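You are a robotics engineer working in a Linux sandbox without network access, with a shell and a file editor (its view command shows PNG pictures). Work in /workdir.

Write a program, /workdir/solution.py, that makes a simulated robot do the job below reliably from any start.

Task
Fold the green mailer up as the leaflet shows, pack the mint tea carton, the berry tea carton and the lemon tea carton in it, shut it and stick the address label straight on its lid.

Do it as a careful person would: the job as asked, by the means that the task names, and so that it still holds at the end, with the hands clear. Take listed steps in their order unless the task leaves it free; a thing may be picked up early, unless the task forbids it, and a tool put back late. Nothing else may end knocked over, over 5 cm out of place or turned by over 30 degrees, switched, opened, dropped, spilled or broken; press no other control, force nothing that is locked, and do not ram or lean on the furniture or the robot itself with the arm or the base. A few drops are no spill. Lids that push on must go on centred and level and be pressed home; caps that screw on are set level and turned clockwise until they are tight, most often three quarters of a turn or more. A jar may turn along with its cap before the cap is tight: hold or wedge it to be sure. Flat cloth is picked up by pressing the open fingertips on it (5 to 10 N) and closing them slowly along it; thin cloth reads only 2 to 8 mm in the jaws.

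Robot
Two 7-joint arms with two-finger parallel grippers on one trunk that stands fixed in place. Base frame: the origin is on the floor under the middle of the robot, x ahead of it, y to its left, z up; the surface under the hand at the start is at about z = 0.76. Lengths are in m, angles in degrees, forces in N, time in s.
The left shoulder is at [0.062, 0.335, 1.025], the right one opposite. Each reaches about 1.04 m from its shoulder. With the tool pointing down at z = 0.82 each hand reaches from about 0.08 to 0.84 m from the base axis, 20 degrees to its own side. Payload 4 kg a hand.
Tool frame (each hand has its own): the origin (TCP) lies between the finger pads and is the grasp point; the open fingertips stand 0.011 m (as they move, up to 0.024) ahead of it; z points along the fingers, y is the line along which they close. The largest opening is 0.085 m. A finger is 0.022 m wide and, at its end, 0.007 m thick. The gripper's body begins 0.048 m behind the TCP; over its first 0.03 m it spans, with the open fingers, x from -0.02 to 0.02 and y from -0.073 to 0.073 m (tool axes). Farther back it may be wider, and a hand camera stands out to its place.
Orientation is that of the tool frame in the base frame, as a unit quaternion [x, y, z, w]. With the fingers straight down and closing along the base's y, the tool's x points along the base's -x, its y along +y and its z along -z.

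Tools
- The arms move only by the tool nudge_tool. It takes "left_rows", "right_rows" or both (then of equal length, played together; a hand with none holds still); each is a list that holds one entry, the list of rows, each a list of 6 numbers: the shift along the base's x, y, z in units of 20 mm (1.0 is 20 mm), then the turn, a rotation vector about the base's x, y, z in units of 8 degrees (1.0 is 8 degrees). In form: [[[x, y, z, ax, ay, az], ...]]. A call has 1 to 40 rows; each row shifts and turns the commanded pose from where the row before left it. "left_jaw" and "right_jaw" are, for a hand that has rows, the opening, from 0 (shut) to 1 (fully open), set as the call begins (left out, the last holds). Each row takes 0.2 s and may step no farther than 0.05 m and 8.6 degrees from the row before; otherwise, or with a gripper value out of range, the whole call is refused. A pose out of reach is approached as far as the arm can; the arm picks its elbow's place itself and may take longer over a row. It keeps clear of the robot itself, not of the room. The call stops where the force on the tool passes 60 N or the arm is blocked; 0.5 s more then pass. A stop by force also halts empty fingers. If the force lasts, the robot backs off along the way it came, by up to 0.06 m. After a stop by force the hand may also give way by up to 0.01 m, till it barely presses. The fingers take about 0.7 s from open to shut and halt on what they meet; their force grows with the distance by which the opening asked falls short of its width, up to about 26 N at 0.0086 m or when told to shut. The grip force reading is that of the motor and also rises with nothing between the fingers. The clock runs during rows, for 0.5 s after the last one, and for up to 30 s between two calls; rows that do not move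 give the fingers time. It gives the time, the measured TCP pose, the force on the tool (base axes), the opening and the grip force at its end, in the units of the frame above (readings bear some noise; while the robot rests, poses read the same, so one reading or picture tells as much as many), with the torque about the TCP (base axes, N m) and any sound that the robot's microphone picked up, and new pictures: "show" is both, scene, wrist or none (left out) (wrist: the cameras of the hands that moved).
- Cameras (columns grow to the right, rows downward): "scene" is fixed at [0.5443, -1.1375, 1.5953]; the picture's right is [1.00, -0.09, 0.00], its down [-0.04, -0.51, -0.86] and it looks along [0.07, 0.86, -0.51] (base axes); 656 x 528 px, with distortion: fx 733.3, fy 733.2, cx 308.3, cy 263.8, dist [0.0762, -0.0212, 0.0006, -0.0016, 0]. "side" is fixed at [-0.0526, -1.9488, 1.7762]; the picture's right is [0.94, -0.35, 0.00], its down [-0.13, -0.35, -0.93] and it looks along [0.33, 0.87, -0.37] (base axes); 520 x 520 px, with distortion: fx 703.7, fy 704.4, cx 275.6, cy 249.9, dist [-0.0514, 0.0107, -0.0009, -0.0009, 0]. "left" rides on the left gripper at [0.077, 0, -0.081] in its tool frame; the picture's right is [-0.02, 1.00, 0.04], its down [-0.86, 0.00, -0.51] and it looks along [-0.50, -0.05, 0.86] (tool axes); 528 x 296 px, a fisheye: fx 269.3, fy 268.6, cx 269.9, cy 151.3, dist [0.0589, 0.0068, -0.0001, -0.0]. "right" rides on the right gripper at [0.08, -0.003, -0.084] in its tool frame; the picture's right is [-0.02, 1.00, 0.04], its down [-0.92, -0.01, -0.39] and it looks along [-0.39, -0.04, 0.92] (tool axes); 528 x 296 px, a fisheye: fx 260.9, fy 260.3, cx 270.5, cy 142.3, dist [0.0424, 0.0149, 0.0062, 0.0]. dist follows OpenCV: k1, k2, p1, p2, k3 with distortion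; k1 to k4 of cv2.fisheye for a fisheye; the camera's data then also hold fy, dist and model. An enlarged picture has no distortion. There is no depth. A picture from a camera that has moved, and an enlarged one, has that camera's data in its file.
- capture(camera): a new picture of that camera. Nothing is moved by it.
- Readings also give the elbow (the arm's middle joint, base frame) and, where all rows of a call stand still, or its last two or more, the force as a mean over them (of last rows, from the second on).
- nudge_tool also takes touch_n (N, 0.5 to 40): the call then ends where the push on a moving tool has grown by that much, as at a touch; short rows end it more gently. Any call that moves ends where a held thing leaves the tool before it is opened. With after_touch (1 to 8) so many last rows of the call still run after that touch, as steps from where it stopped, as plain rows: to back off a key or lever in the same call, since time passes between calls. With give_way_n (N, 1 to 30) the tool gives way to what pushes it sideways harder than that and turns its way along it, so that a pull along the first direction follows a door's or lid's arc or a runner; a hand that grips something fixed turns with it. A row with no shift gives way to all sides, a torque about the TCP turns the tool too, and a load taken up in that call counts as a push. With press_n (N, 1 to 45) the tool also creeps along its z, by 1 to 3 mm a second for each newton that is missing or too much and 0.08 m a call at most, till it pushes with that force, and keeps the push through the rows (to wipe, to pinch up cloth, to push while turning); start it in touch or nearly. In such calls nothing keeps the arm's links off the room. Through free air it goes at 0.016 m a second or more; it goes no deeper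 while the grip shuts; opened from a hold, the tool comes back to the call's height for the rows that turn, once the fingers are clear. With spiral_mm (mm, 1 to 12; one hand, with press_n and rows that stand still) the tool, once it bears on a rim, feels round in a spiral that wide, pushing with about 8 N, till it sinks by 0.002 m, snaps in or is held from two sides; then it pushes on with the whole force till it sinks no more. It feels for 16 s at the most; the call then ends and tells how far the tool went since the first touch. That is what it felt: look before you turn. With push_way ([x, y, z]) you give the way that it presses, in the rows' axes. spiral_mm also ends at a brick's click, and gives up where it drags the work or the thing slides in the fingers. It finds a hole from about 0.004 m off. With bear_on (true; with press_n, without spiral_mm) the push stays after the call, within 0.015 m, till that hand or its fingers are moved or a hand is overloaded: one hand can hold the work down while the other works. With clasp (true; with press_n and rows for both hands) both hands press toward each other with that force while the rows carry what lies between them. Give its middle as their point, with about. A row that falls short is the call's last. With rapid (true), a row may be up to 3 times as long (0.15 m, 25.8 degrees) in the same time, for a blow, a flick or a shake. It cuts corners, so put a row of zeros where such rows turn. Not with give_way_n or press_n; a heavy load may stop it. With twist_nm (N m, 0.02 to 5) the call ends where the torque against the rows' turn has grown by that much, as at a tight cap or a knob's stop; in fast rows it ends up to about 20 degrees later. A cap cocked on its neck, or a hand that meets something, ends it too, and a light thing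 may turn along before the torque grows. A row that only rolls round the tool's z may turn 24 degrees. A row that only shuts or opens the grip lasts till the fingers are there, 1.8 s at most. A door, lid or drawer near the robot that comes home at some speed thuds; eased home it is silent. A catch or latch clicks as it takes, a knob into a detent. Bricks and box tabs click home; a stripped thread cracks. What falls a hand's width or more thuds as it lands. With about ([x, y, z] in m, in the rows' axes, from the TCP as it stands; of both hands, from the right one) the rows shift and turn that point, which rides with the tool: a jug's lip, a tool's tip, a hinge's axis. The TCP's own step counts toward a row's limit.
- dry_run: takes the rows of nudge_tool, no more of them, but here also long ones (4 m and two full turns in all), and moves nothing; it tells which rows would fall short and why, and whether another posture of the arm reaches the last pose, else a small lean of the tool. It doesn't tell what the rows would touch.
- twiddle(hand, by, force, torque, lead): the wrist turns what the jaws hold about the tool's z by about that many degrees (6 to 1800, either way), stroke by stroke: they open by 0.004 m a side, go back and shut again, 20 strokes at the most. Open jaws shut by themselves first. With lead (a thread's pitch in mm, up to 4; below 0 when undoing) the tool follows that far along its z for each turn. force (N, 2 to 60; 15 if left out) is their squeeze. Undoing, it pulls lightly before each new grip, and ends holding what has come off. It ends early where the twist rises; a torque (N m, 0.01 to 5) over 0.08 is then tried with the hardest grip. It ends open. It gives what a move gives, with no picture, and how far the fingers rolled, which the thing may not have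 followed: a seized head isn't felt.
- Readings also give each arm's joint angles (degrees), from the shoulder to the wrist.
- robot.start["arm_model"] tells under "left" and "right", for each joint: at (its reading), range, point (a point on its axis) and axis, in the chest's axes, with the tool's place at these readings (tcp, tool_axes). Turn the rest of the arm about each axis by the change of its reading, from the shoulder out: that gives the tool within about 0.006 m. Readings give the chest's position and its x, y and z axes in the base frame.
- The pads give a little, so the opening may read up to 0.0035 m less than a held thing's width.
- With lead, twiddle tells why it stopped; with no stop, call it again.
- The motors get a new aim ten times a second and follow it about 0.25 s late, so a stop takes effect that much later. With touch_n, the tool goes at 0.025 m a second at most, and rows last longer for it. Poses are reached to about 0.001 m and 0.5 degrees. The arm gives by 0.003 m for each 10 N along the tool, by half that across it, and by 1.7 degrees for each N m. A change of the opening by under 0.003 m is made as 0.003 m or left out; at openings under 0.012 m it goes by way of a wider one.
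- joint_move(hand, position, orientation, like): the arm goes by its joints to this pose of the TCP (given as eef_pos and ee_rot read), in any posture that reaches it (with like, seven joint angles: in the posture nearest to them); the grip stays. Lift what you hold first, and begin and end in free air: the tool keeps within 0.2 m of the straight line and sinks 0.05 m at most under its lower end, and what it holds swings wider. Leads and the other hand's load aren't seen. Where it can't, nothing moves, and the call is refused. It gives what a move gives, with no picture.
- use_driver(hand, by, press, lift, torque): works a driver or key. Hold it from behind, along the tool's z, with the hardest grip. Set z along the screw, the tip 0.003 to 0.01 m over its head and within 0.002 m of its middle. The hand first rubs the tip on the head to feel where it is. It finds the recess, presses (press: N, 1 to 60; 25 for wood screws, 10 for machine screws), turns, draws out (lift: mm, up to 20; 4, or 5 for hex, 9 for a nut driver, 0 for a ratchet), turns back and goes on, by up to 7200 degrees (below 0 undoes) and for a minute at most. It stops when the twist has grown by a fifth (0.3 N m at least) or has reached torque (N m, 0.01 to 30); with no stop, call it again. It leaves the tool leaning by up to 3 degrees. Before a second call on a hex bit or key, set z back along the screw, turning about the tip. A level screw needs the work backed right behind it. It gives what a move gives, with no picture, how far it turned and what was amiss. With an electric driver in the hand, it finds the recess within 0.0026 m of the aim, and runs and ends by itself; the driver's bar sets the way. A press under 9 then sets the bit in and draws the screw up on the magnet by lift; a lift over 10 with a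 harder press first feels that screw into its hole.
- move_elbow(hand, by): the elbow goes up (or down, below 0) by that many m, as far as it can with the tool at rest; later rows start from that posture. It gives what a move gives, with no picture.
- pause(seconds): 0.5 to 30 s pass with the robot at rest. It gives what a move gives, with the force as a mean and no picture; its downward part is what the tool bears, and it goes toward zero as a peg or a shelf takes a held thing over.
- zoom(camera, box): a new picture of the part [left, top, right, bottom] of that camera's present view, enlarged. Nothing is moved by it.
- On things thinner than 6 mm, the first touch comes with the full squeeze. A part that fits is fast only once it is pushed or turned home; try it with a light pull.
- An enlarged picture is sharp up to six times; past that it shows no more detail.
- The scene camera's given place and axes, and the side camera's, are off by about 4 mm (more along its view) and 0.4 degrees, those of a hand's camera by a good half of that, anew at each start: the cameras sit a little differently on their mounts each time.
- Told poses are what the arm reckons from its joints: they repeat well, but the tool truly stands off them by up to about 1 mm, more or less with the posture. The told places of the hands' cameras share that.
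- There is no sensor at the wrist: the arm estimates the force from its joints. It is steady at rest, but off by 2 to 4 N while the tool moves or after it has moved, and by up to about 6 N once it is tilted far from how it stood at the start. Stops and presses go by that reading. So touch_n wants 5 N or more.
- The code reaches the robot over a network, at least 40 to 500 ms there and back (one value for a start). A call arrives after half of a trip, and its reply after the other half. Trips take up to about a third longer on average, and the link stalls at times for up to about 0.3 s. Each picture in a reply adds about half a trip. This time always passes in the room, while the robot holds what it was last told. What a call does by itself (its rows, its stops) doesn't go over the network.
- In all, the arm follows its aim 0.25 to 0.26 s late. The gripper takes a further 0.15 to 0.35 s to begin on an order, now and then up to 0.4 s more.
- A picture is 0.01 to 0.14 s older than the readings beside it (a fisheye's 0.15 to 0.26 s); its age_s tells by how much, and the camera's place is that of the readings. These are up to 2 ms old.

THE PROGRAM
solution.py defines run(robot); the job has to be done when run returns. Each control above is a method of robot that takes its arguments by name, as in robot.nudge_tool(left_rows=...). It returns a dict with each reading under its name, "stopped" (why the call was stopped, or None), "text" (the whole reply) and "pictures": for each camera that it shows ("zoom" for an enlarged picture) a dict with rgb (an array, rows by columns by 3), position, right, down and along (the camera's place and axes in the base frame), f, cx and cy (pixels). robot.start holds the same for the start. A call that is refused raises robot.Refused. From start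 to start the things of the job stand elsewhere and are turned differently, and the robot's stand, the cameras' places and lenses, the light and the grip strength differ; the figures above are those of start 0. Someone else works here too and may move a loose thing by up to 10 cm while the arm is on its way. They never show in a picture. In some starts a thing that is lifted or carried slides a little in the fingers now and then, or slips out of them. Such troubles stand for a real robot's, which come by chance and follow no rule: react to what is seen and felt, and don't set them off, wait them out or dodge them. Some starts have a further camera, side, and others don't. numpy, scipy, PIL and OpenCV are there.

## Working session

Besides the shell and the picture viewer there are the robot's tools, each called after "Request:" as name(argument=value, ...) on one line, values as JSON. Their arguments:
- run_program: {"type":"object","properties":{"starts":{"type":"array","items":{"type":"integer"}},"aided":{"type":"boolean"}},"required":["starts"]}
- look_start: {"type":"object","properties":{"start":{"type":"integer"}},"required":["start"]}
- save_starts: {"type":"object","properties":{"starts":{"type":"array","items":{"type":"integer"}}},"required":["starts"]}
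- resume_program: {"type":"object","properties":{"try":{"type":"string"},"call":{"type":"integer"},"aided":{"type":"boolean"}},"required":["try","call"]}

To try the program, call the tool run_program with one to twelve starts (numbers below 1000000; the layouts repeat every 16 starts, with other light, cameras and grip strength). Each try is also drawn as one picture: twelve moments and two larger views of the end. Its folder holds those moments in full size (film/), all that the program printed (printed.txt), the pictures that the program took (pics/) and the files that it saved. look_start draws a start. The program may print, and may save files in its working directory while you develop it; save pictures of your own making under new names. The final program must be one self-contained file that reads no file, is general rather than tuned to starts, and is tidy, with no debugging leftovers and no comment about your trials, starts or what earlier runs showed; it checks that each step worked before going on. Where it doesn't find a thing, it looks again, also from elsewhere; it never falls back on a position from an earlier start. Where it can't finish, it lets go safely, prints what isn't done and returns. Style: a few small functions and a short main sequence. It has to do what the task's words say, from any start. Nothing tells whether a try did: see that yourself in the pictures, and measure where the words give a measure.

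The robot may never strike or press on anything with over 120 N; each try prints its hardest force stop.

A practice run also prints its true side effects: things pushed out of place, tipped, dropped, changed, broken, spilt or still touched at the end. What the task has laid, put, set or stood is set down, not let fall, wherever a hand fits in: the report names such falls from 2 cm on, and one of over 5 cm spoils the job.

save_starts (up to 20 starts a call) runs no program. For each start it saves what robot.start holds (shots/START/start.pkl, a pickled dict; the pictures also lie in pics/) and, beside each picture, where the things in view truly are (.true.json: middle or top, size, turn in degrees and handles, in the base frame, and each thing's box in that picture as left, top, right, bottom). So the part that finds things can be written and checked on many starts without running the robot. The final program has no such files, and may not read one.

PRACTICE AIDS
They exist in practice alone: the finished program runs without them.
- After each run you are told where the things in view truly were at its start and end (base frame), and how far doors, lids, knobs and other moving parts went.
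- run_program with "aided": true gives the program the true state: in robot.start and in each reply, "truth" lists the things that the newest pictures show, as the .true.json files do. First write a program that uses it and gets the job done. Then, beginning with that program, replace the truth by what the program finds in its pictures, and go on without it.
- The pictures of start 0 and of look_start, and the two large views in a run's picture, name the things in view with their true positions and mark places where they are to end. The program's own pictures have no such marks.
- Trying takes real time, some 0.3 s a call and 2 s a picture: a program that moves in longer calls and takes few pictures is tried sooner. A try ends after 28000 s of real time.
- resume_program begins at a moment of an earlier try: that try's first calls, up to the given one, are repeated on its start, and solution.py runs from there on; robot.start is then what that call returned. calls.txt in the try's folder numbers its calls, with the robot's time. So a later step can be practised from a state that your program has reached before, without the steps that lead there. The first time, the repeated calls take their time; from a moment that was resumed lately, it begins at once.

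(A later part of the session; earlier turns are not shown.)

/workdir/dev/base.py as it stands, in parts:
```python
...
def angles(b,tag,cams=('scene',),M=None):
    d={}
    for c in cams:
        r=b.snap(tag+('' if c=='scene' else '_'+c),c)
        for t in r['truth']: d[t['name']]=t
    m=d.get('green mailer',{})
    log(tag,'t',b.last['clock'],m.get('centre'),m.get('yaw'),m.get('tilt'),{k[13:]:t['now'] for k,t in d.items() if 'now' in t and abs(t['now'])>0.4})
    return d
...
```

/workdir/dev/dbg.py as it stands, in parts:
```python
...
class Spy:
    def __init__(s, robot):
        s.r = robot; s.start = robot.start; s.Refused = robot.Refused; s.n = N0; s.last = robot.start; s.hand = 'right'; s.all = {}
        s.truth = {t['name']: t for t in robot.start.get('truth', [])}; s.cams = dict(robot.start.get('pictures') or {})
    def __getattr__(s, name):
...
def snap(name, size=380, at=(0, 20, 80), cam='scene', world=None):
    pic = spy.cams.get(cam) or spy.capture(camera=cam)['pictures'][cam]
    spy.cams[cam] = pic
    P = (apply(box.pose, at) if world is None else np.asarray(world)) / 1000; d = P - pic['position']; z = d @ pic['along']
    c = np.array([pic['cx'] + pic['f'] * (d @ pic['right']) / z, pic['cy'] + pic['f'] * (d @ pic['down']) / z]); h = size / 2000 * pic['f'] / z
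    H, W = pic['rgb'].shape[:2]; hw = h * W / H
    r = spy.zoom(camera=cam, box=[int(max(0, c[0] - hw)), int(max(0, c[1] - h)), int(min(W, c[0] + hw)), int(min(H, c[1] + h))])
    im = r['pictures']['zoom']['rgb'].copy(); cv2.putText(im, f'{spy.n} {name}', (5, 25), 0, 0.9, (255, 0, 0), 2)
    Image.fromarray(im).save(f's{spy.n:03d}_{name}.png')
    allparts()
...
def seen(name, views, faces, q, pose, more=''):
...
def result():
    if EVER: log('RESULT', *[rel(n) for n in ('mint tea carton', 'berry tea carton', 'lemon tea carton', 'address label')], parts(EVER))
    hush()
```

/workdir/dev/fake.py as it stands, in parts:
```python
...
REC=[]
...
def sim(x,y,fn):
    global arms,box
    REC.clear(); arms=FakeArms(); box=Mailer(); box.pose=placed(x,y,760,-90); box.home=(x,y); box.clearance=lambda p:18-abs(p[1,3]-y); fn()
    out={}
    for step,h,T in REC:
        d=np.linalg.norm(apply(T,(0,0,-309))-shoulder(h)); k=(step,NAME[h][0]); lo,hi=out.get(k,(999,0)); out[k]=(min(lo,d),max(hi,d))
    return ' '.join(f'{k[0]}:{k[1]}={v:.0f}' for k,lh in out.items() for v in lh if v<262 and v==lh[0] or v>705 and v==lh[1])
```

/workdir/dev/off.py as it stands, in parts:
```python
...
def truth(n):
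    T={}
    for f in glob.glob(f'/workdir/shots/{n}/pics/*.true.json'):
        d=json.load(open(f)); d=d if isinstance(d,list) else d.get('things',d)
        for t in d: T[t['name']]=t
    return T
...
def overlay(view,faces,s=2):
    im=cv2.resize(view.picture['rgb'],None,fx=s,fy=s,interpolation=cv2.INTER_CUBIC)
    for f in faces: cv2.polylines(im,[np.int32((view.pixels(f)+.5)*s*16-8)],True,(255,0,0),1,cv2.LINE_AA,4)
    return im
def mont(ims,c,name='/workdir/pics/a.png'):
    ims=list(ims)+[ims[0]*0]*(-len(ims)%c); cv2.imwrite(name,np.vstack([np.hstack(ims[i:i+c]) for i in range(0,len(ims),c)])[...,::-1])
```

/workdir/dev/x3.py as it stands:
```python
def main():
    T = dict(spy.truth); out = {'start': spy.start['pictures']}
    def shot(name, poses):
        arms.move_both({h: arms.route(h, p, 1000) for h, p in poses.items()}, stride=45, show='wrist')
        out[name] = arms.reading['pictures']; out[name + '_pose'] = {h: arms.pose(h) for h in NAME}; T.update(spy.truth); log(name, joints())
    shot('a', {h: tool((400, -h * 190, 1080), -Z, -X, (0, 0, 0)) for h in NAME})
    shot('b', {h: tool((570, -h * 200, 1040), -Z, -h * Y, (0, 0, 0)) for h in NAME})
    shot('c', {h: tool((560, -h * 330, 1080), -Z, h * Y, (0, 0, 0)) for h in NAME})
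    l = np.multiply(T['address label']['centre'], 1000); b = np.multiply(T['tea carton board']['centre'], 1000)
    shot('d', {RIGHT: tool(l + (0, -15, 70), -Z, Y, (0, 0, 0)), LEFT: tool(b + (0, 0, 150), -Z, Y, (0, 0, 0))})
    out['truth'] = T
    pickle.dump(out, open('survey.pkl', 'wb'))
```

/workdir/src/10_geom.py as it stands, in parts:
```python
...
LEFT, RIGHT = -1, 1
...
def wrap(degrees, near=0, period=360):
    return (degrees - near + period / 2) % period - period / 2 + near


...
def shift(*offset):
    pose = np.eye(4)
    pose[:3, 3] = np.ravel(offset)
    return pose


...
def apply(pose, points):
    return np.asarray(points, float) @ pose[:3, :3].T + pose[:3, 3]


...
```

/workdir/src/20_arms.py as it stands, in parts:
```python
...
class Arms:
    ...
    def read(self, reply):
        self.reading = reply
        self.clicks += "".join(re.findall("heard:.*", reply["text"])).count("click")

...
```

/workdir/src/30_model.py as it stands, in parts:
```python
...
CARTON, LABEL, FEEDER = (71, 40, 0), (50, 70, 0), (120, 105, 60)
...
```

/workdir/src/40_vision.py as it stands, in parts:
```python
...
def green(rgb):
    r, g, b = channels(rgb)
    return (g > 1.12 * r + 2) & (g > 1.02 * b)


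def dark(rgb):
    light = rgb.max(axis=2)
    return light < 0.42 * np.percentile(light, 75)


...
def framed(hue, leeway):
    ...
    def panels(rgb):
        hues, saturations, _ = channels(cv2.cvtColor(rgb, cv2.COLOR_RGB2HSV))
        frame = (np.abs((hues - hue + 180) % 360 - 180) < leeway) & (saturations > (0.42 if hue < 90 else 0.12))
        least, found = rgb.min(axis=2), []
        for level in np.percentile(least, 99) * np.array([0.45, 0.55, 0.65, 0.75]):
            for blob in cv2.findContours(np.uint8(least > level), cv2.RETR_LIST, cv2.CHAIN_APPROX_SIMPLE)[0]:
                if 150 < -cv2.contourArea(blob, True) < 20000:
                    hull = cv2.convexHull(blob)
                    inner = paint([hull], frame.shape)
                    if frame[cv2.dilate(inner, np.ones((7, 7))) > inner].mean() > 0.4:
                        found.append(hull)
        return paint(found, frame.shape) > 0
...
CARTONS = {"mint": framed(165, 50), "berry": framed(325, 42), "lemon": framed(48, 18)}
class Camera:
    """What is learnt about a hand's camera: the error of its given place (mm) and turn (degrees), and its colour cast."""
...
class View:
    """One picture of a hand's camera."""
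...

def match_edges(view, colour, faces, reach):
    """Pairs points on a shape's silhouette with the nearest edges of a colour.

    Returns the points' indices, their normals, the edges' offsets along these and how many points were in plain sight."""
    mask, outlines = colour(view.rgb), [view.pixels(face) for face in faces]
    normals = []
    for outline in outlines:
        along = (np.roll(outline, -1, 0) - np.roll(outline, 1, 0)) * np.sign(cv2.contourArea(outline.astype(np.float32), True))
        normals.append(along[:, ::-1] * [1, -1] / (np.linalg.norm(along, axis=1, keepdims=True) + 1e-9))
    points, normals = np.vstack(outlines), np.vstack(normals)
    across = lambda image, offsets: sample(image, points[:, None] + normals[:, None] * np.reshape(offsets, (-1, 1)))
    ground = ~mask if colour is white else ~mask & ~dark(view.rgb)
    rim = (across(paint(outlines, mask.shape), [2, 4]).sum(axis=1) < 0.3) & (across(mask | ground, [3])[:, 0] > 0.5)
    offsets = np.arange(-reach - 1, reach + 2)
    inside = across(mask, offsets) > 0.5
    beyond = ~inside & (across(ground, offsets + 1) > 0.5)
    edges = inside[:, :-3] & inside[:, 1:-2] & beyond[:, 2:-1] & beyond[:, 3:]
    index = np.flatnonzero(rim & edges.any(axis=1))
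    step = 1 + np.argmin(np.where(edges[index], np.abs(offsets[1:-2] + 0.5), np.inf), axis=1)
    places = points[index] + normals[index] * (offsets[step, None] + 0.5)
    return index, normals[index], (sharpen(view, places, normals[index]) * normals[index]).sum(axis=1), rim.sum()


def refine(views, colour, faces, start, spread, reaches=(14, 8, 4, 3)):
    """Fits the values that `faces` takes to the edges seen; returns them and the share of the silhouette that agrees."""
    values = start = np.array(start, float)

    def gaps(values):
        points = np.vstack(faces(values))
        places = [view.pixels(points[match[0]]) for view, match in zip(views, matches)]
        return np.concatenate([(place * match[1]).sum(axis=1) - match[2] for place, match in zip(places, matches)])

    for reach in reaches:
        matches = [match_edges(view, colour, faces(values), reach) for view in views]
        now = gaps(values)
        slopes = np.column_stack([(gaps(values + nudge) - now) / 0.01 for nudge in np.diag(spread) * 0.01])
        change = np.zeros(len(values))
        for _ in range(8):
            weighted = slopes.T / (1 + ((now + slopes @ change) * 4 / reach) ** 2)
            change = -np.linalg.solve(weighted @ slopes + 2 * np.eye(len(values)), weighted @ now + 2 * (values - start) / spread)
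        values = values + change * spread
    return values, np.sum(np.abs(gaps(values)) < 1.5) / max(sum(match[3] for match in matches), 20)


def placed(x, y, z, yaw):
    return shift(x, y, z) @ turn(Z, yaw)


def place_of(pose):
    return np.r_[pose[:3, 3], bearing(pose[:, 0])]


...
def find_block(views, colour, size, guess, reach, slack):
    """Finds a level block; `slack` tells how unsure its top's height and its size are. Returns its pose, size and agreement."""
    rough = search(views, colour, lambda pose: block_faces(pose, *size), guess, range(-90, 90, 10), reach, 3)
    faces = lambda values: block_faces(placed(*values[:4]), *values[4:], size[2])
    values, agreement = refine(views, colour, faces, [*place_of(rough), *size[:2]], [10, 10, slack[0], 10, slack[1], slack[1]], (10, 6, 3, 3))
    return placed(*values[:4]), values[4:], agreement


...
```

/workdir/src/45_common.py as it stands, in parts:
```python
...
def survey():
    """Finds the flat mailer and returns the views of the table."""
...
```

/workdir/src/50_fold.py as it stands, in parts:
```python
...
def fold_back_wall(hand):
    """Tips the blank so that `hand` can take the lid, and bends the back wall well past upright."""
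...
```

```bash
cd /workdir && cat dev/off.py dev/clear.py; ls runs | tail -50 | tr '\n' ' '
```

```text
import glob,pickle,json,time
for f in sorted(glob.glob('/workdir/src/[1-4]*.py')): exec(open(f).read())
np.set_printoptions(precision=1,suppress=True,linewidth=200)
def truth(n):
    T={}
    for f in glob.glob(f'/workdir/shots/{n}/pics/*.true.json'):
        d=json.load(open(f)); d=d if isinstance(d,list) else d.get('things',d)
        for t in d: T[t['name']]=t
    return T
def tpose(T):
    m=T['green mailer']; return placed(m['centre'][0]*1000,m['centre'][1]*1000,m['foot_top_z'][0]*1000,m['yaw'])
def mk(pics,mounts): return [View(p[NAME[h]],mounts[h]) for p in pics for h in NAME if NAME[h] in p]
def overlay(view,faces,s=2):
    im=cv2.resize(view.picture['rgb'],None,fx=s,fy=s,interpolation=cv2.INTER_CUBIC)
    for f in faces: cv2.polylines(im,[np.int32((view.pixels(f)+.5)*s*16-8)],True,(255,0,0),1,cv2.LINE_AA,4)
    return im
def mont(ims,c,name='/workdir/pics/a.png'):
    ims=list(ims)+[ims[0]*0]*(-len(ims)%c); cv2.imwrite(name,np.vstack([np.hstack(ims[i:i+c]) for i in range(0,len(ims),c)])[...,::-1])
import glob
for f in ['10_geom','20_arms','30_model']: exec(open(f'/workdir/src/{f}.py').read())
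np.set_printoptions(precision=0,suppress=True)
def prism(poly,x0,x1,d=2.5):
    poly=np.array(poly,float); P=[]
    for a,b in zip(poly,np.roll(poly,-1,0)):
        for t in np.linspace(0,1,int(np.linalg.norm(b-a)/d)+2):
            for x in steps(x0,x1,d*2): P.append([x,*(a+(b-a)*t)])
    lo,hi=poly.min(0),poly.max(0)
    for y in steps(lo[0],hi[0],d*1.5):
        for z in steps(lo[1],hi[1],d*1.5):
            if cv2.pointPolygonTest(poly.astype(np.float32),(y,z),False)>0: P+=[[x0,y,z],[x1,y,z]]
    return np.array(P)
def bx(x0,x1,y,z0,z1): return prism([(-y,z0),(y,z0),(y,z1),(-y,z1)],x0,x1,3)
def cyl(r,z0,z1): return np.array([[r*cos(a),r*sin(a),z] for a in range(0,360,6) for z in steps(z0,z1,4)])
_c={}
def gripper(w):
    if w in _c: return _c[w]
    h=w/2; dz=np.interp(w,[0,30,51,70,85],[0,-0.5,-3,-8,-13]); k=np.interp(w,[0,50,85],[62,69,73])
    f={'pad':prism([(h,-13+dz),(h+6.5,-13+dz),(h+6.5,24+dz),(h,24+dz)],-11,11),
       'finger':prism([(h+6.5,-15+dz),(h+13,-15+dz),(h+13,17+dz),(h+6.5,17+dz)],-7,7),
       'knuckle':prism([(h+4,-13+dz),(h+13,-13+dz),(h+28,-21+dz),(h+33,-24+dz),(k,-65+dz),(k-7,-80+dz),(37,-103),(10,-103),(10,-55)],-14,14),
       'link':prism([(h+2,-20+dz),(h+16,-20+dz),(24,-80),(6,-80)],-19.5,19.5)}
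    g={n:np.vstack([p,p*[1,-1,1]]) for n,p in f.items()}
    g.update(palm=bx(-20,20,30,-103,-48),body=np.vstack([cyl(37.5,-150,-103),cyl(46,-330,-150)]),camera=bx(64,98,17,-116,-82),smallbox=bx(-60,-37,20,-130,-92),vision=bx(30,77,48,-170,-135))
    _c[w]=g; return g
def polydist(P,poly):
    a=np.array(poly,float); b=np.roll(a,-1,0); d=b-a
    t=np.clip(((P[:,None]-a)*d).sum(-1)/((d*d).sum(-1)+1e-9),0,1); D=np.linalg.norm(P[:,None]-a-t[...,None]*d,axis=-1).min(1)
    cr=((a[:,1]>P[:,None,1])!=(b[:,1]>P[:,None,1]))&(P[:,None,0]<a[:,0]+d[:,0]*(P[:,None,1]-a[:,1])/(d[:,1]+1e-12))
    return np.where(cr.sum(1)%2,-D,D)
def nm(n): return n if isinstance(n,str) else 'LxR'[n[1]+1]+' '+n[0]
def clear(pose,angles,w=0,limit=8,boxpose=np.eye(4),other=None,feeder=None):
    out={}
    def rec(k,d,part):
        if d<min(limit,out.get(k,(99,))[0]): out[k]=(d,part)
    for part,pts in gripper(w).items():
        W=apply(pose,pts); rec('table',W[:,2].min(),part)
        if feeder: rec('feeder',np.maximum(feeder-W[:,0],W[:,2]-76).min(),part)
        for n,T in panel_poses(angles).items():
            Q=apply(np.linalg.inv(boxpose@T),W); h=np.abs(Q[:,2]-1.5)-1.5; m=h<limit
            if not m.any(): continue
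            d=polydist(Q[m,:2],PANELS[n][3]); hh=h[m]
            rec(nm(n),np.where(hh<0.3,d,np.hypot(np.maximum(d,0),hh)).min(),part)
        if other:
            from scipy.spatial import cKDTree
            key=other[0].tobytes()
            if key not in _c: _c[key]=cKDTree(apply(other[0],np.vstack(list(gripper(other[1]).values()))[::3]))
            rec("OTHER",_c[key].query(W[::3],distance_upper_bound=40)[0].min()-15,part)
    return ', '.join(f'{k}:{d:.0f}({p})' for k,(d,p) in out.items())
021_start4 022_start4 023_start4 024_start4 025_start4 026_start4 027_start4 028_start4 029_start4 030_start4 031_start4 032_start4 033_start4 034_start4 035_start4 036_start4 037_start16 037_start17 037_start18 037_start19 037_start20 037_start21 037_start22 037_start23 037_start24 037_start25 037_start26 037_start27 038_start4 039_start4 040_start20 041_start20 042_start20 043_start20 044_start20 045_start20 046_start20 047_start20 048_start16 048_start20 049_start16 049_start17 049_start20 049_start25 050_start16 051_start20 052_start16 052_start17 052_start20 052_start25 
```

```bash
cd /workdir && cat > /tmp/o.py <<'E'
exec(open('/workdir/dev/off.py').read())
ims=[]
for n in range(16):
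    S=pickle.load(open(f'/workdir/shots/{n}/start.pkl','rb')); p=S['pictures']['scene']; T=truth(n); z=T['green mailer']['foot_top_z'][0]*1000
    yb=T['tea carton board']['centre'][1]*1000 if 'tea carton board' in T else T['mint tea carton']['centre'][1]*1000
    ys=np.arange(750,-650,-4.); xs=np.arange(1100,250,-4.)
    G=np.dstack([*np.meshgrid(xs,ys,indexing='ij'),np.full((len(xs),len(ys)),z)])/1000
    d=G-p['position']; zz=d@p['along']; u=d@p['right']/zz; v=d@p['down']/zz; r2=u*u+v*v; k=p['dist']; f=1+k[0]*r2+k[1]*r2*r2
    im=cv2.remap(p['rgb'],np.float32(p['cx']+p['f']*u*f),np.float32(p['cy']+p['fy']*v*f),cv2.INTER_LINEAR).copy()
    for x in (500,700,800,900): cv2.line(im,(0,(1100-x)//4),(8,(1100-x)//4),(255,0,0)); cv2.line(im,(342,(1100-x)//4),(350,(1100-x)//4),(255,0,0))
    for x in range(400,1001,100):
        for y in range(-600,701,100): cv2.circle(im,((750-y)//4,(1100-x)//4),1,(255,0,0) if x!=800 and y else (0,0,255),-1)
    cv2.putText(im,str(n),(10,20),0,.7,(255,255,0),2); ims.append(im)
mont(ims,4)
E
python3 /tmp/o.py
```

```text
(no output)
```

View /workdir/pics/a.png

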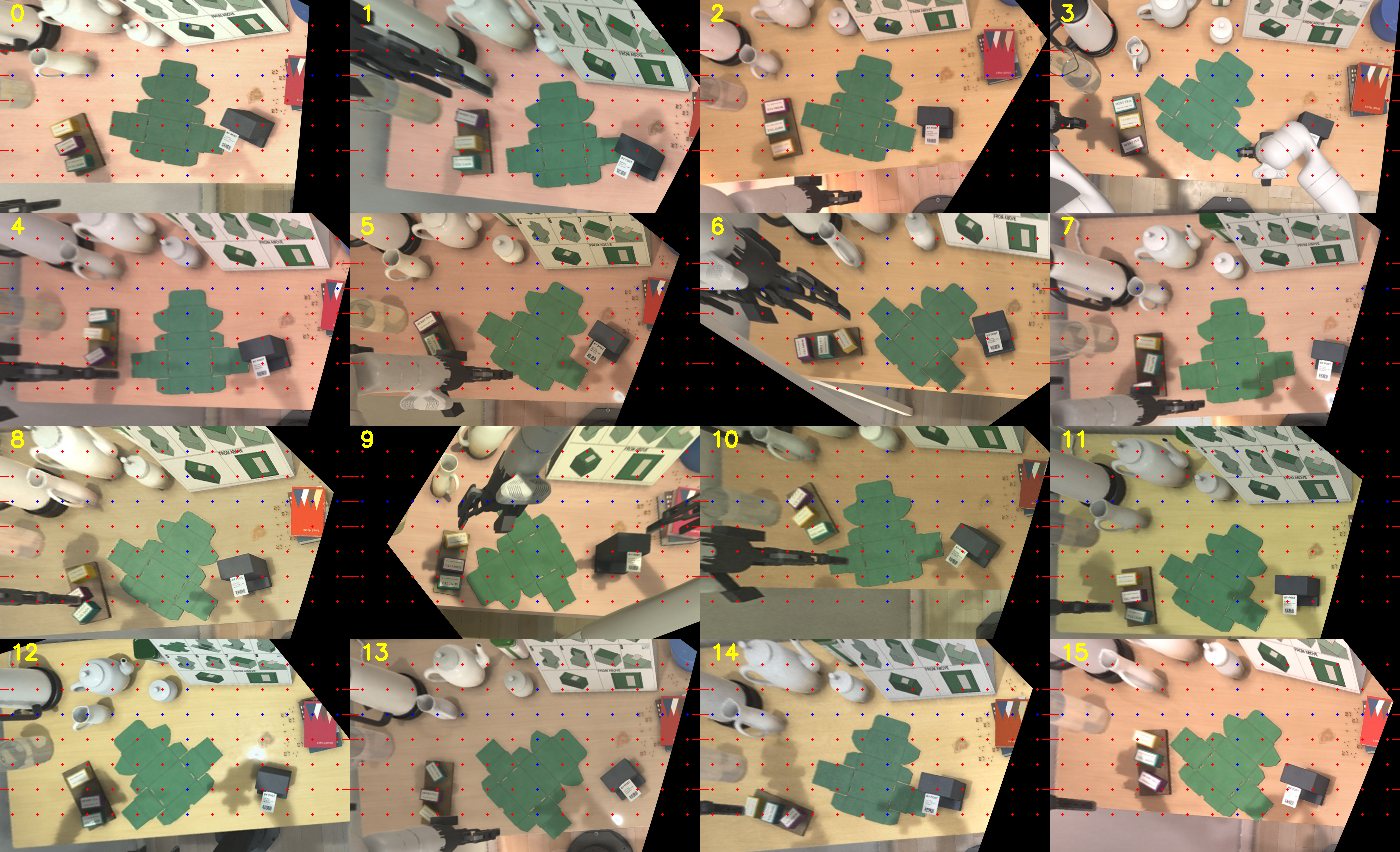

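```bash
cd /workdir && cat > /tmp/o.py <<'E'
exec(open('/workdir/dev/off.py').read())
S=pickle.load(open('/workdir/shots/0/start.pkl','rb')); P=S['pictures']
sift=cv2.SIFT_create(); 
def feats(p):
    im=cv2.resize(cv2.cvtColor(p['rgb'],cv2.COLOR_RGB2GRAY),None,fx=3,fy=3,interpolation=cv2.INTER_CUBIC); k,d=sift.detectAndCompute(im,None); return np.array([(np.array(q.pt)+.5)/3-.5 for q in k]),d
def ray(p,px):
    K=np.array([[p['f'],0,p['cx']],[0,p['fy'],p['cy']],[0,0,1]]); n=cv2.undistortPoints(px[:,None].astype(float),K,np.array(p['dist'],float))[:,0]
    return n[:,:1]*p['right']+n[:,1:]*p['down']+p['along']
a,b=P['scene'],P['side']; (ka,da),(kb,db)=feats(a),feats(b)
m=[x for x,y in cv2.BFMatcher().knnMatch(da,db,k=2) if x.distance<.8*y.distance]
ra,rb=ray(a,ka[[x.queryIdx for x in m]]),ray(b,kb[[x.trainIdx for x in m]]); Q=[]
for u,v in zip(ra,rb):
    t,res,*_=np.linalg.lstsq(np.c_[u,-v],np.subtract(b['position'],a['position']),rcond=None); q=a['position']+u*t[0]
    if res[0]**.5<.03 and q[0]>.9 and -.5<q[1]<.05: Q.append(q*1000)
Q=np.array(Q); print(len(Q)); c=Q.mean(0); n=np.linalg.svd(Q-c)[2][2]; print(c,n*100,np.degrees(np.arccos(abs(n[2]))),Q[:,2].max())
E
python3 /tmp/o.py; cat > /tmp/f.py <<'E'
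exec(open('/workdir/dev/fake.py').read())
def a():
    box.angles['front']=84
    fold_back_wall(RIGHT)
sim(485,0,a)
for st,h,T in REC[::4]:
    if h==RIGHT: print(st,T[:3,3]-(0,0,760),apply(T,(0,0,-150))-(0,0,760),apply(T,(0,0,-309))-(0,0,760),apply(T,(98,0,-100))-(0,0,760))
E
python3 /tmp/f.py
```

```text
89
[1017.1 -196.9  942.6] [ 90.1   8.4 -42.5] 64.86255083323879 1091.8288934455034
fold_back_wall* [ 672. -143.  205.] [ 685. -281.  264.] [ 698. -427.  326.] [ 777. -235.  224.]
fold_back_wall [ 672. -143.  120.] [ 685. -281.  179.] [ 698. -427.  241.] [ 777. -235.  139.]
fold_back_wall [603. -90. 118.] [ 611. -239.  128.] [ 620. -398.  138.] [ 671. -181.  199.]
```

```bash
cd /workdir && cat > dev/lay2.py <<'E'
exec(open('/workdir/dev/off.py').read())
def alltruth(n):
    T=truth(n)
    for f in glob.glob(f'/workdir/runs/037_start{n+16}/survey.pkl'):
        d=pickle.load(open(f,'rb'))
        def walk(o):
            if isinstance(o,dict):
                if 'name' in o and 'centre' in o: T.setdefault(o['name'],o)
                else: [walk(v) for v in o.values()]
            elif isinstance(o,(list,tuple)): [walk(v) for v in o]
        walk(d)
    return T
def P(t): return placed(t['centre'][0]*1000,t['centre'][1]*1000,760,t['yaw'])
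if __name__=='__main__':
  for n in range(16):
    T=alltruth(n); f=T.get('label feeder'); b=T.get('tea carton board')
    F=P(T['address label'])@shift(0,48,0); c=apply(F,np.array([(-1,-1,0),(1,-1,0),(1,1,0),(-1,1,0)])*(55,50,0))
    s=''
    if b: cb=apply(P(b),np.array([(-1,-1,0),(1,-1,0),(1,1,0),(-1,1,0)])*np.multiply(b['size'],500)); s=cb[cb[:,1].argsort()[:2],:2].ravel()
    print(n,'mailer',place_of(P(T['green mailer']))[[0,1,3]].round(),'feeder',f and (f['size'],round(f['foot_top_z'][1]-f['foot_top_z'][0],3)),c[c[:,1].argsort()[::-1][:2],:2].ravel().round(),'board',s if isinstance(s,str) else s.round())
E
python3 dev/lay2.py; python3 - <<'E'
import pickle
d=pickle.load(open('/workdir/runs/037_start17/survey.pkl','rb')); print(type(d), d.keys() if isinstance(d,dict) else len(d)); 
for k,v in (d.items() if isinstance(d,dict) else enumerate(d)): print(k,type(v), [type(x) if not isinstance(x,(dict,str)) else (list(x)[:3] if isinstance(x,dict) else x) for x in v][:4])
E
```

```text
0 mailer [ 567.   86. -100.] feeder None [ 556. -196.  647. -239.] board [436. 333. 647. 419.]
1 mailer [ 479. -114.  -84.] feeder ([0.12, 0.118, 0.075], 0.075) [ 421. -364.  512. -407.] board [406. 171. 660. 189.]
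2 mailer [ 609.  132. -104.] feeder ([0.12, 0.118, 0.075], 0.075) [ 566. -135.  666. -140.] board [499. 355. 729. 408.]
3 mailer [ 606.  152. -126.] feeder ([0.12, 0.118, 0.075], 0.075) [ 523. -216.  617. -250.] board [472. 351. 711. 384.]
4 mailer [508. -15. -87.] feeder ([0.12, 0.118, 0.075], 0.075) [ 562. -278.  466. -303.] board [723. 265. 486. 273.]
5 mailer [ 551.   19. -120.] feeder ([0.12, 0.118, 0.075], 0.075) [ 567. -215.  651. -269.] board [474. 293. 433. 388.]
6 mailer [ 579. -112. -135.] feeder ([0.12, 0.118, 0.075], 0.075) [ 626. -373.  529. -396.] board [536. 106. 650. 120.]
7 mailer [474.  17. -82.] feeder ([0.12, 0.118, 0.075], 0.075) [ 481. -303.  579. -319.] board [370. 297. 627. 319.]
8 mailer [ 482.   87. -123.] feeder None [ 527. -212.  430. -236.] board [333. 290. 555. 349.]
9 mailer [594.  12.  30.] feeder ([0.12, 0.118, 0.075], 0.075) [ 529. -221.  629. -226.] board [677. 280. 429. 319.]
10 mailer [587.  14. -81.] feeder ([0.12, 0.118, 0.075], 0.075) [ 594. -293.  676. -350.] board [671. 194. 618. 290.]
11 mailer [ 439.  116. -120.] feeder None [ 388. -199.  488. -202.] board [313. 344. 545. 373.]
12 mailer [532.  79. -49.] feeder None [ 496. -268.  594. -287.] board [396. 304. 344. 409.]
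13 mailer [ 501.   53. -137.] feeder None [ 536. -281.  458. -344.] board [607. 328. 355. 350.]
14 mailer [ 503.   50. -107.] feeder None [ 439. -187.  537. -208.] board [414. 275. 315. 315.]
15 mailer [ 549.   53. -131.] feeder None [ 464. -233.  559. -264.] board [468. 252. 724. 265.]
<class 'dict'> dict_keys(['start', 'a', 'a_pose', 'b', 'b_pose', 'c', 'c_pose', 'd', 'd_pose', 'truth'])
start <class 'dict'> ['scene', 'right', 'left', 'side']
a <class 'dict'> ['right', 'left']
a_pose <class 'dict'> [<class 'int'>, <class 'int'>]
b <class 'dict'> ['right', 'left']
b_pose <class 'dict'> [<class 'int'>, <class 'int'>]
c <class 'dict'> ['right', 'left']
c_pose <class 'dict'> [<class 'int'>, <class 'int'>]
d <class 'dict'> ['right', 'left']
d_pose <class 'dict'> [<class 'int'>, <class 'int'>]
truth <class 'dict'> ['green mailer', 'mint tea carton', 'green mailer inside', 'berry tea carton']
```

```bash
cd /workdir && cat > dev/seen.py <<'E'
exec(open('/workdir/dev/off.py').read())
_S={}
def load(run,i):
    if run not in _S: _S[run]=pickle.load(open(f'/workdir/runs/{run}/seen.pkl','rb'))
    name,vs,faces,pose,T,angles=_S[run][i]; views=[]
    for p,e,g in vs:
        c=Camera(); c.error,c.gains=np.array(e),np.float32(g); views.append(View(p,c))
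    return name,views,faces,pose,T,angles
if __name__=='__main__' and 'seen.py' in __import__('sys').argv[0]:
    import sys; ims=[]
    for a in sys.argv[2:]:
        run,i=a.split(':'); name,views,faces,*_=load(run.replace('s','_start'),int(i)); ims+=[overlay(v,faces,float(sys.argv[1])) for v in views]
    mont(ims,2)
E
python3 dev/seen.py 1.2 052s16:23 052s25:30 052s25:34 052s20:26
```

```text
(no output)
```

View /workdir/pics/a.png

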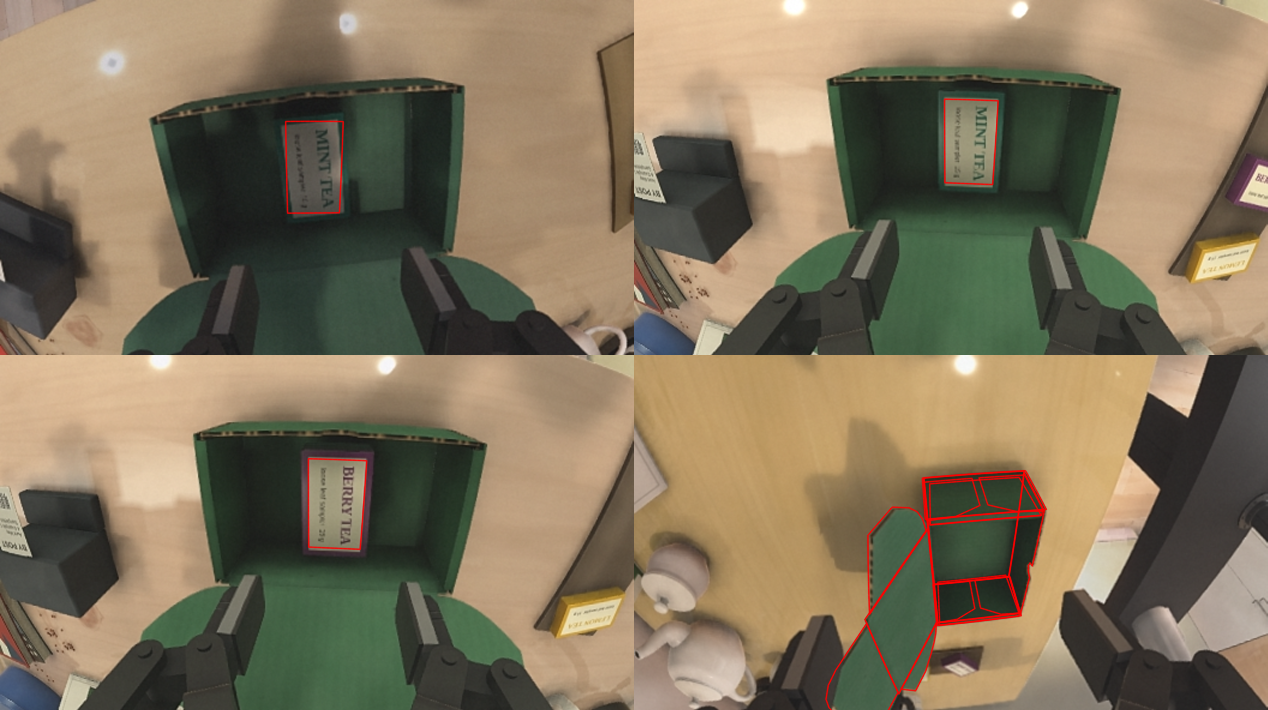

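```bash
cd /workdir && python3 - <<'E'
s=open('src/40_vision.py').read()
s=s.replace("ground = ~mask if colour is white else ~mask & ~dark(view.rgb)","ground = ~mask & ~dark(view.rgb) if colour is green else ~mask")
s=s.replace("np.array([0.45, 0.55, 0.65, 0.75])","np.array([0.25, 0.35, 0.45, 0.55, 0.65, 0.75])")
s=s.replace("np.abs(gaps(values)) < 1.5)","np.abs(gaps(values)) < TOL)")
open('src/40_vision.py','w').write(s)
E
cat > /tmp/t.py <<'E'
exec(open('/workdir/dev/seen.py').read())
seen=lambda *a:None
for run in ('052_start16','052_start17','052_start20','052_start25'):
    load(run,0); out=[]
    for i in range(1,min(len(_S[run]),38)):
        name,views,faces,pose,T,angles=load(run,i)
        if name=='mailer':
            qs=[]
            for TOL in (1.5,2,2.5,3):
                qs.append(refine(views,green,lambda v:[f+v[0]*Z for f in faces],[0],[.01],(3,))[1])
            out.append(f'{i}:'+'/'.join(f'{q*100:.0f}' for q in qs))
        else:
            TOL=2.5
            p,size,q=find_block(views,CARTONS[name.split()[0]],CARTON,pose,60,(2,3)); t=T[name]
            e=place_of(np.linalg.inv(placed(t['centre'][0]*1000,t['centre'][1]*1000,t['foot_top_z'][1]*1000,t['yaw']))@p); e[3]=wrap(e[3],0,180)
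            out.append(f'{i}:{name[0]} {q*100:.0f}'+(f'{e.round().astype(int)}' if q>.3 else ''))
    print(run,'  '.join(out))
E
python3 /tmp/t.py
```

```text
052_start16 1:99/100/100/100  2:100/100/100/100  3:94/94/94/94  4:69/70/70/70  5:74/74/74/74  6:87/90/91/92  7:87/90/91/92  8:44/45/46/46  9:86/89/90/91  10:88/90/92/92  11:79/82/84/85  12:79/82/85/86  13:79/83/85/86  14:84/86/88/88  15:84/87/88/89  16:71/74/75/76  17:67/73/79/81  18:72/79/80/80  19:75/82/83/84  20:m 100[-2  0  1  0]  21:m 100[0 0 1 0]  22:81/83/83/83  23:m 100[-1 -1  0  0]  24:m 0  25:m 0  26:m 0  27:m 0  28:m 42[-112   50    4    4]  29:m 0  30:m 0  31:m 0  32:m 0  33:m 32[ 171 -107    5   85]
052_start17 1:86/93/96/97  2:89/96/98/98  3:84/89/90/90  4:85/90/90/90  5:68/73/73/73  6:71/77/79/80  7:71/75/77/77  8:37/38/38/38  9:74/79/80/81  10:70/73/76/77  11:62/68/69/70  12:62/67/69/70  13:61/67/68/69  14:63/70/73/73  15:62/66/69/69  16:62/66/68/70  17:67/70/73/74  18:64/70/71/73  19:64/70/72/73  20:65/69/72/73
052_start20 1:95/98/99/99  2:96/99/99/99  3:84/86/86/86  4:73/75/75/75  5:73/75/75/75  6:75/77/78/78  7:74/77/78/78  8:35/36/37/37  9:74/76/78/78  10:75/77/79/79  11:67/70/73/75  12:67/71/73/75  13:67/70/72/74  14:71/74/76/76  15:69/72/74/75  16:70/72/73/74  17:60/67/69/70  18:62/66/66/67  19:58/62/63/63  20:58/62/63/63  21:55/56/56/56  22:55/56/56/56  23:61/65/68/68  24:m 100[-1  1 -2  0]  25:m 100[-1  0 -3  0]  26:64/65/66/66  27:m 85[0 0 0 0]  28:b 100[ 0 -1 -2  0]  29:b 100[ 1 -1 -3  0]  30:0/0/0/0  31:2/4/4/4  32:b 96[ 1 -1 -1  0]  33:l 98[ 0 -1 -2  0]  34:l 100[ 2 -1 -3  0]  35:0/0/0/0  36:3/4/4/4  37:l 100[ 1  0 -2  0]
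052_start25 1:99/99/99/99  2:15/18/20/22  3:99/100/100/100  4:6/8/10/12  5:99/99/99/99  6:10/11/13/14  7:96/97/97/97  8:99/99/99/99  9:99/99/99/99  10:87/88/89/89  11:87/88/88/89  12:74/75/75/75  13:78/83/85/85  14:78/83/84/85  15:37/38/39/40  16:80/84/86/86  17:84/87/87/87  18:71/74/76/77  19:71/74/76/77  20:71/74/75/76  21:79/80/81/81  22:79/81/81/81  23:65/67/68/69  24:63/69/76/80  25:70/74/77/78  26:68/73/75/76  27:m 100[-1 -1  3  0]  28:m 100[-1  0  4  0]  29:79/82/82/82  30:m 85[-1  0  3  0]  31:b 100[-1  0  3  0]  32:b 100[-1  0  4  0]  33:80/82/82/82  34:b 88[-2 -2  4  0]  35:l 100[0 0 3 0]  36:l 94[2 0 4 0]  37:72/76/76/76
```

```bash
cd /workdir && sed -i 's/< TOL)/< 2)/' src/40_vision.py && cat > dev/why.py <<'E'
import sys
exec(open('/workdir/dev/seen.py').read())
src=open('/workdir/src/40_vision.py').read(); src=src[src.index('def match_edges'):src.index('def refine')].replace('def match_edges','def me2').replace('    return index,','    return points,rim,index,'); exec(src)
ims=[]
for a in sys.argv[2:]:
    run,i=a.split(':'); name,views,faces,*_=load(run.replace('s','_start'),int(i)); s=float(sys.argv[1])
    for v in views:
        pts,rim,index,n,off,_=me2(v,green,faces,3); g=np.abs((pts[index]*n).sum(1)-off)<2; ok=np.zeros(len(pts),bool); ok[index[g]]=1
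        im=v.picture['rgb'].copy(); im[green(v.rgb)]=im[green(v.rgb)]//2+np.uint8([0,100,0]); im=cv2.resize(im,None,fx=s,fy=s)
        for p,r,o in zip(pts,rim,ok):
            if r: cv2.circle(im,tuple(np.int32(p*s)),1+(not o),(0,0,255) if o else (255,0,0),-1)
        ims.append(im)
mont(ims,2)
E
python3 dev/why.py 1.25 052s20:21 052s17:15
```

```text
(no output)
```

View /workdir/pics/a.png

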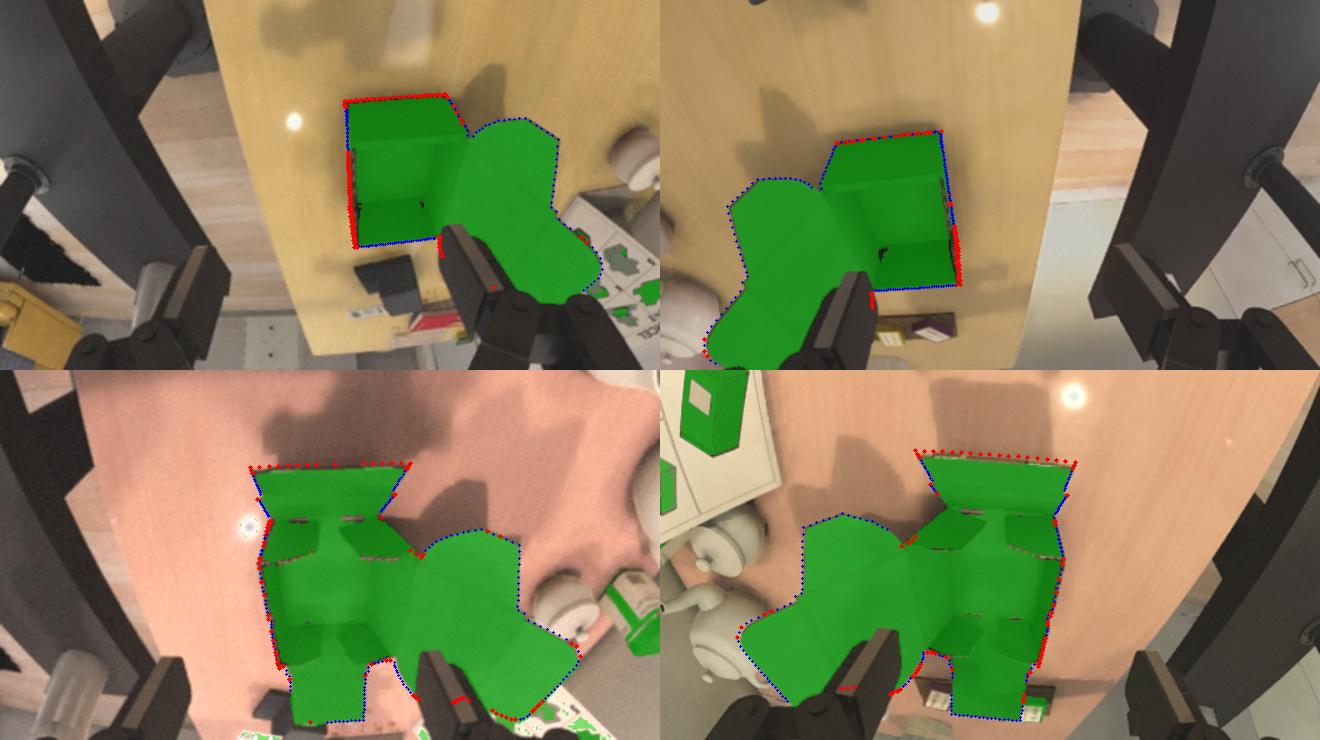

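```bash
cd /workdir && cat > /tmp/t.py <<'E'
exec(open('/workdir/dev/seen.py').read())
for run in ('052_start16','052_start17','052_start20','052_start25'):
    load(run,0); out=[]
    for i in range(1,min(len(_S[run]),44)):
        name,views,faces,pose,T,angles=load(run,i)
        if name=='mailer':
            qs=[]
            for r in (4,6):
                M=[match_edges(v,green,faces,r) for v in views]; qs.append(sum(len(m[0]) for m in M)/sum(m[3] for m in M))
            out.append('/'.join(f'{q*100:.0f}' for q in qs))
    print(run,' '.join(out))
E
python3 /tmp/t.py
```

```text
052_start16 100/100 100/100 95/95 70/70 75/75 93/94 93/94 48/48 92/94 94/95 88/88 88/88 88/89 89/89 90/90 78/79 83/83 81/81 85/85 84/84
052_start17 98/99 99/99 91/92 91/92 74/74 82/83 82/84 40/41 84/86 80/82 74/76 74/76 74/75 76/77 73/77 72/73 78/79 76/77 76/78 75/77
052_start20 100/100 100/100 87/87 76/77 76/76 81/81 81/81 39/40 81/82 81/82 77/77 77/77 77/77 78/79 78/79 78/79 72/72 68/68 64/65 64/65 57/60 57/60 71/71 72/72 0/0 6/8 0/0 4/4 1/1 60/62 2/3 47/49 1/1 8/9
052_start25 100/100 27/35 100/100 18/23 99/99 18/24 97/97 99/100 100/100 90/91 90/91 76/76 87/88 87/88 42/43 89/89 88/89 79/80 79/80 78/79 82/83 82/83 71/74 81/81 79/79 76/77 83/83 82/82 78/78
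```

```bash
cd /workdir && python3 - <<'E'
s=open('src/40_vision.py').read()
s=s.replace("(across(mask | ground, [3])[:, 0] > 0.5)","(across(mask | ground, range(-2, 5)) > 0.5).all(axis=1)")
open('src/40_vision.py','w').write(s)
E
cat > /tmp/t.py <<'E'
exec(open('/workdir/dev/seen.py').read())
seen=lambda *a:None
for run in ('052_start16','052_start17','052_start20','052_start25'):
    load(run,0); out=[];E=[]
    for i in range(1,min(len(_S[run]),44)):
        name,views,faces,pose,T,angles=load(run,i)
        if name=='mailer':
            q=refine(views,green,lambda v:[f+v[0]*Z for f in faces],[0],[.01],(3,))[1]
            v,_=refine(views,green,lambda v:[apply(pose@placed(v[0],v[1],0,v[2])@np.linalg.inv(pose),f) for f in faces],[0,0,0],[3,3,1],(3,))
            if q>.5: E.append(v)
            out.append(f'{q*100:.0f}')
    print(run,' '.join(out),np.abs(E).max(0))
E
python3 /tmp/t.py
```

```text
052_start16 100 100 98 70 75 93 93 44 91 92 84 84 85 90 90 74 84 96 94 98 [0.3 0.5 0.1]
052_start17 94 96 94 94 73 86 82 32 86 82 76 76 76 81 75 75 78 80 79 78 [0.4 0.1 0.1]
052_start20 98 99 93 75 75 88 88 32 89 93 82 83 82 90 86 86 94 96 93 93 82 82 90 84 0 4 0 4 1 76 1 48 1 3 [0.9 0.3 0.2]
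052_start25 99 18 100 8 99 11 98 99 99 93 93 74 89 88 38 91 96 84 84 84 92 93 74 87 92 95 99 98 95 [0.2 0.2 0. ]
```

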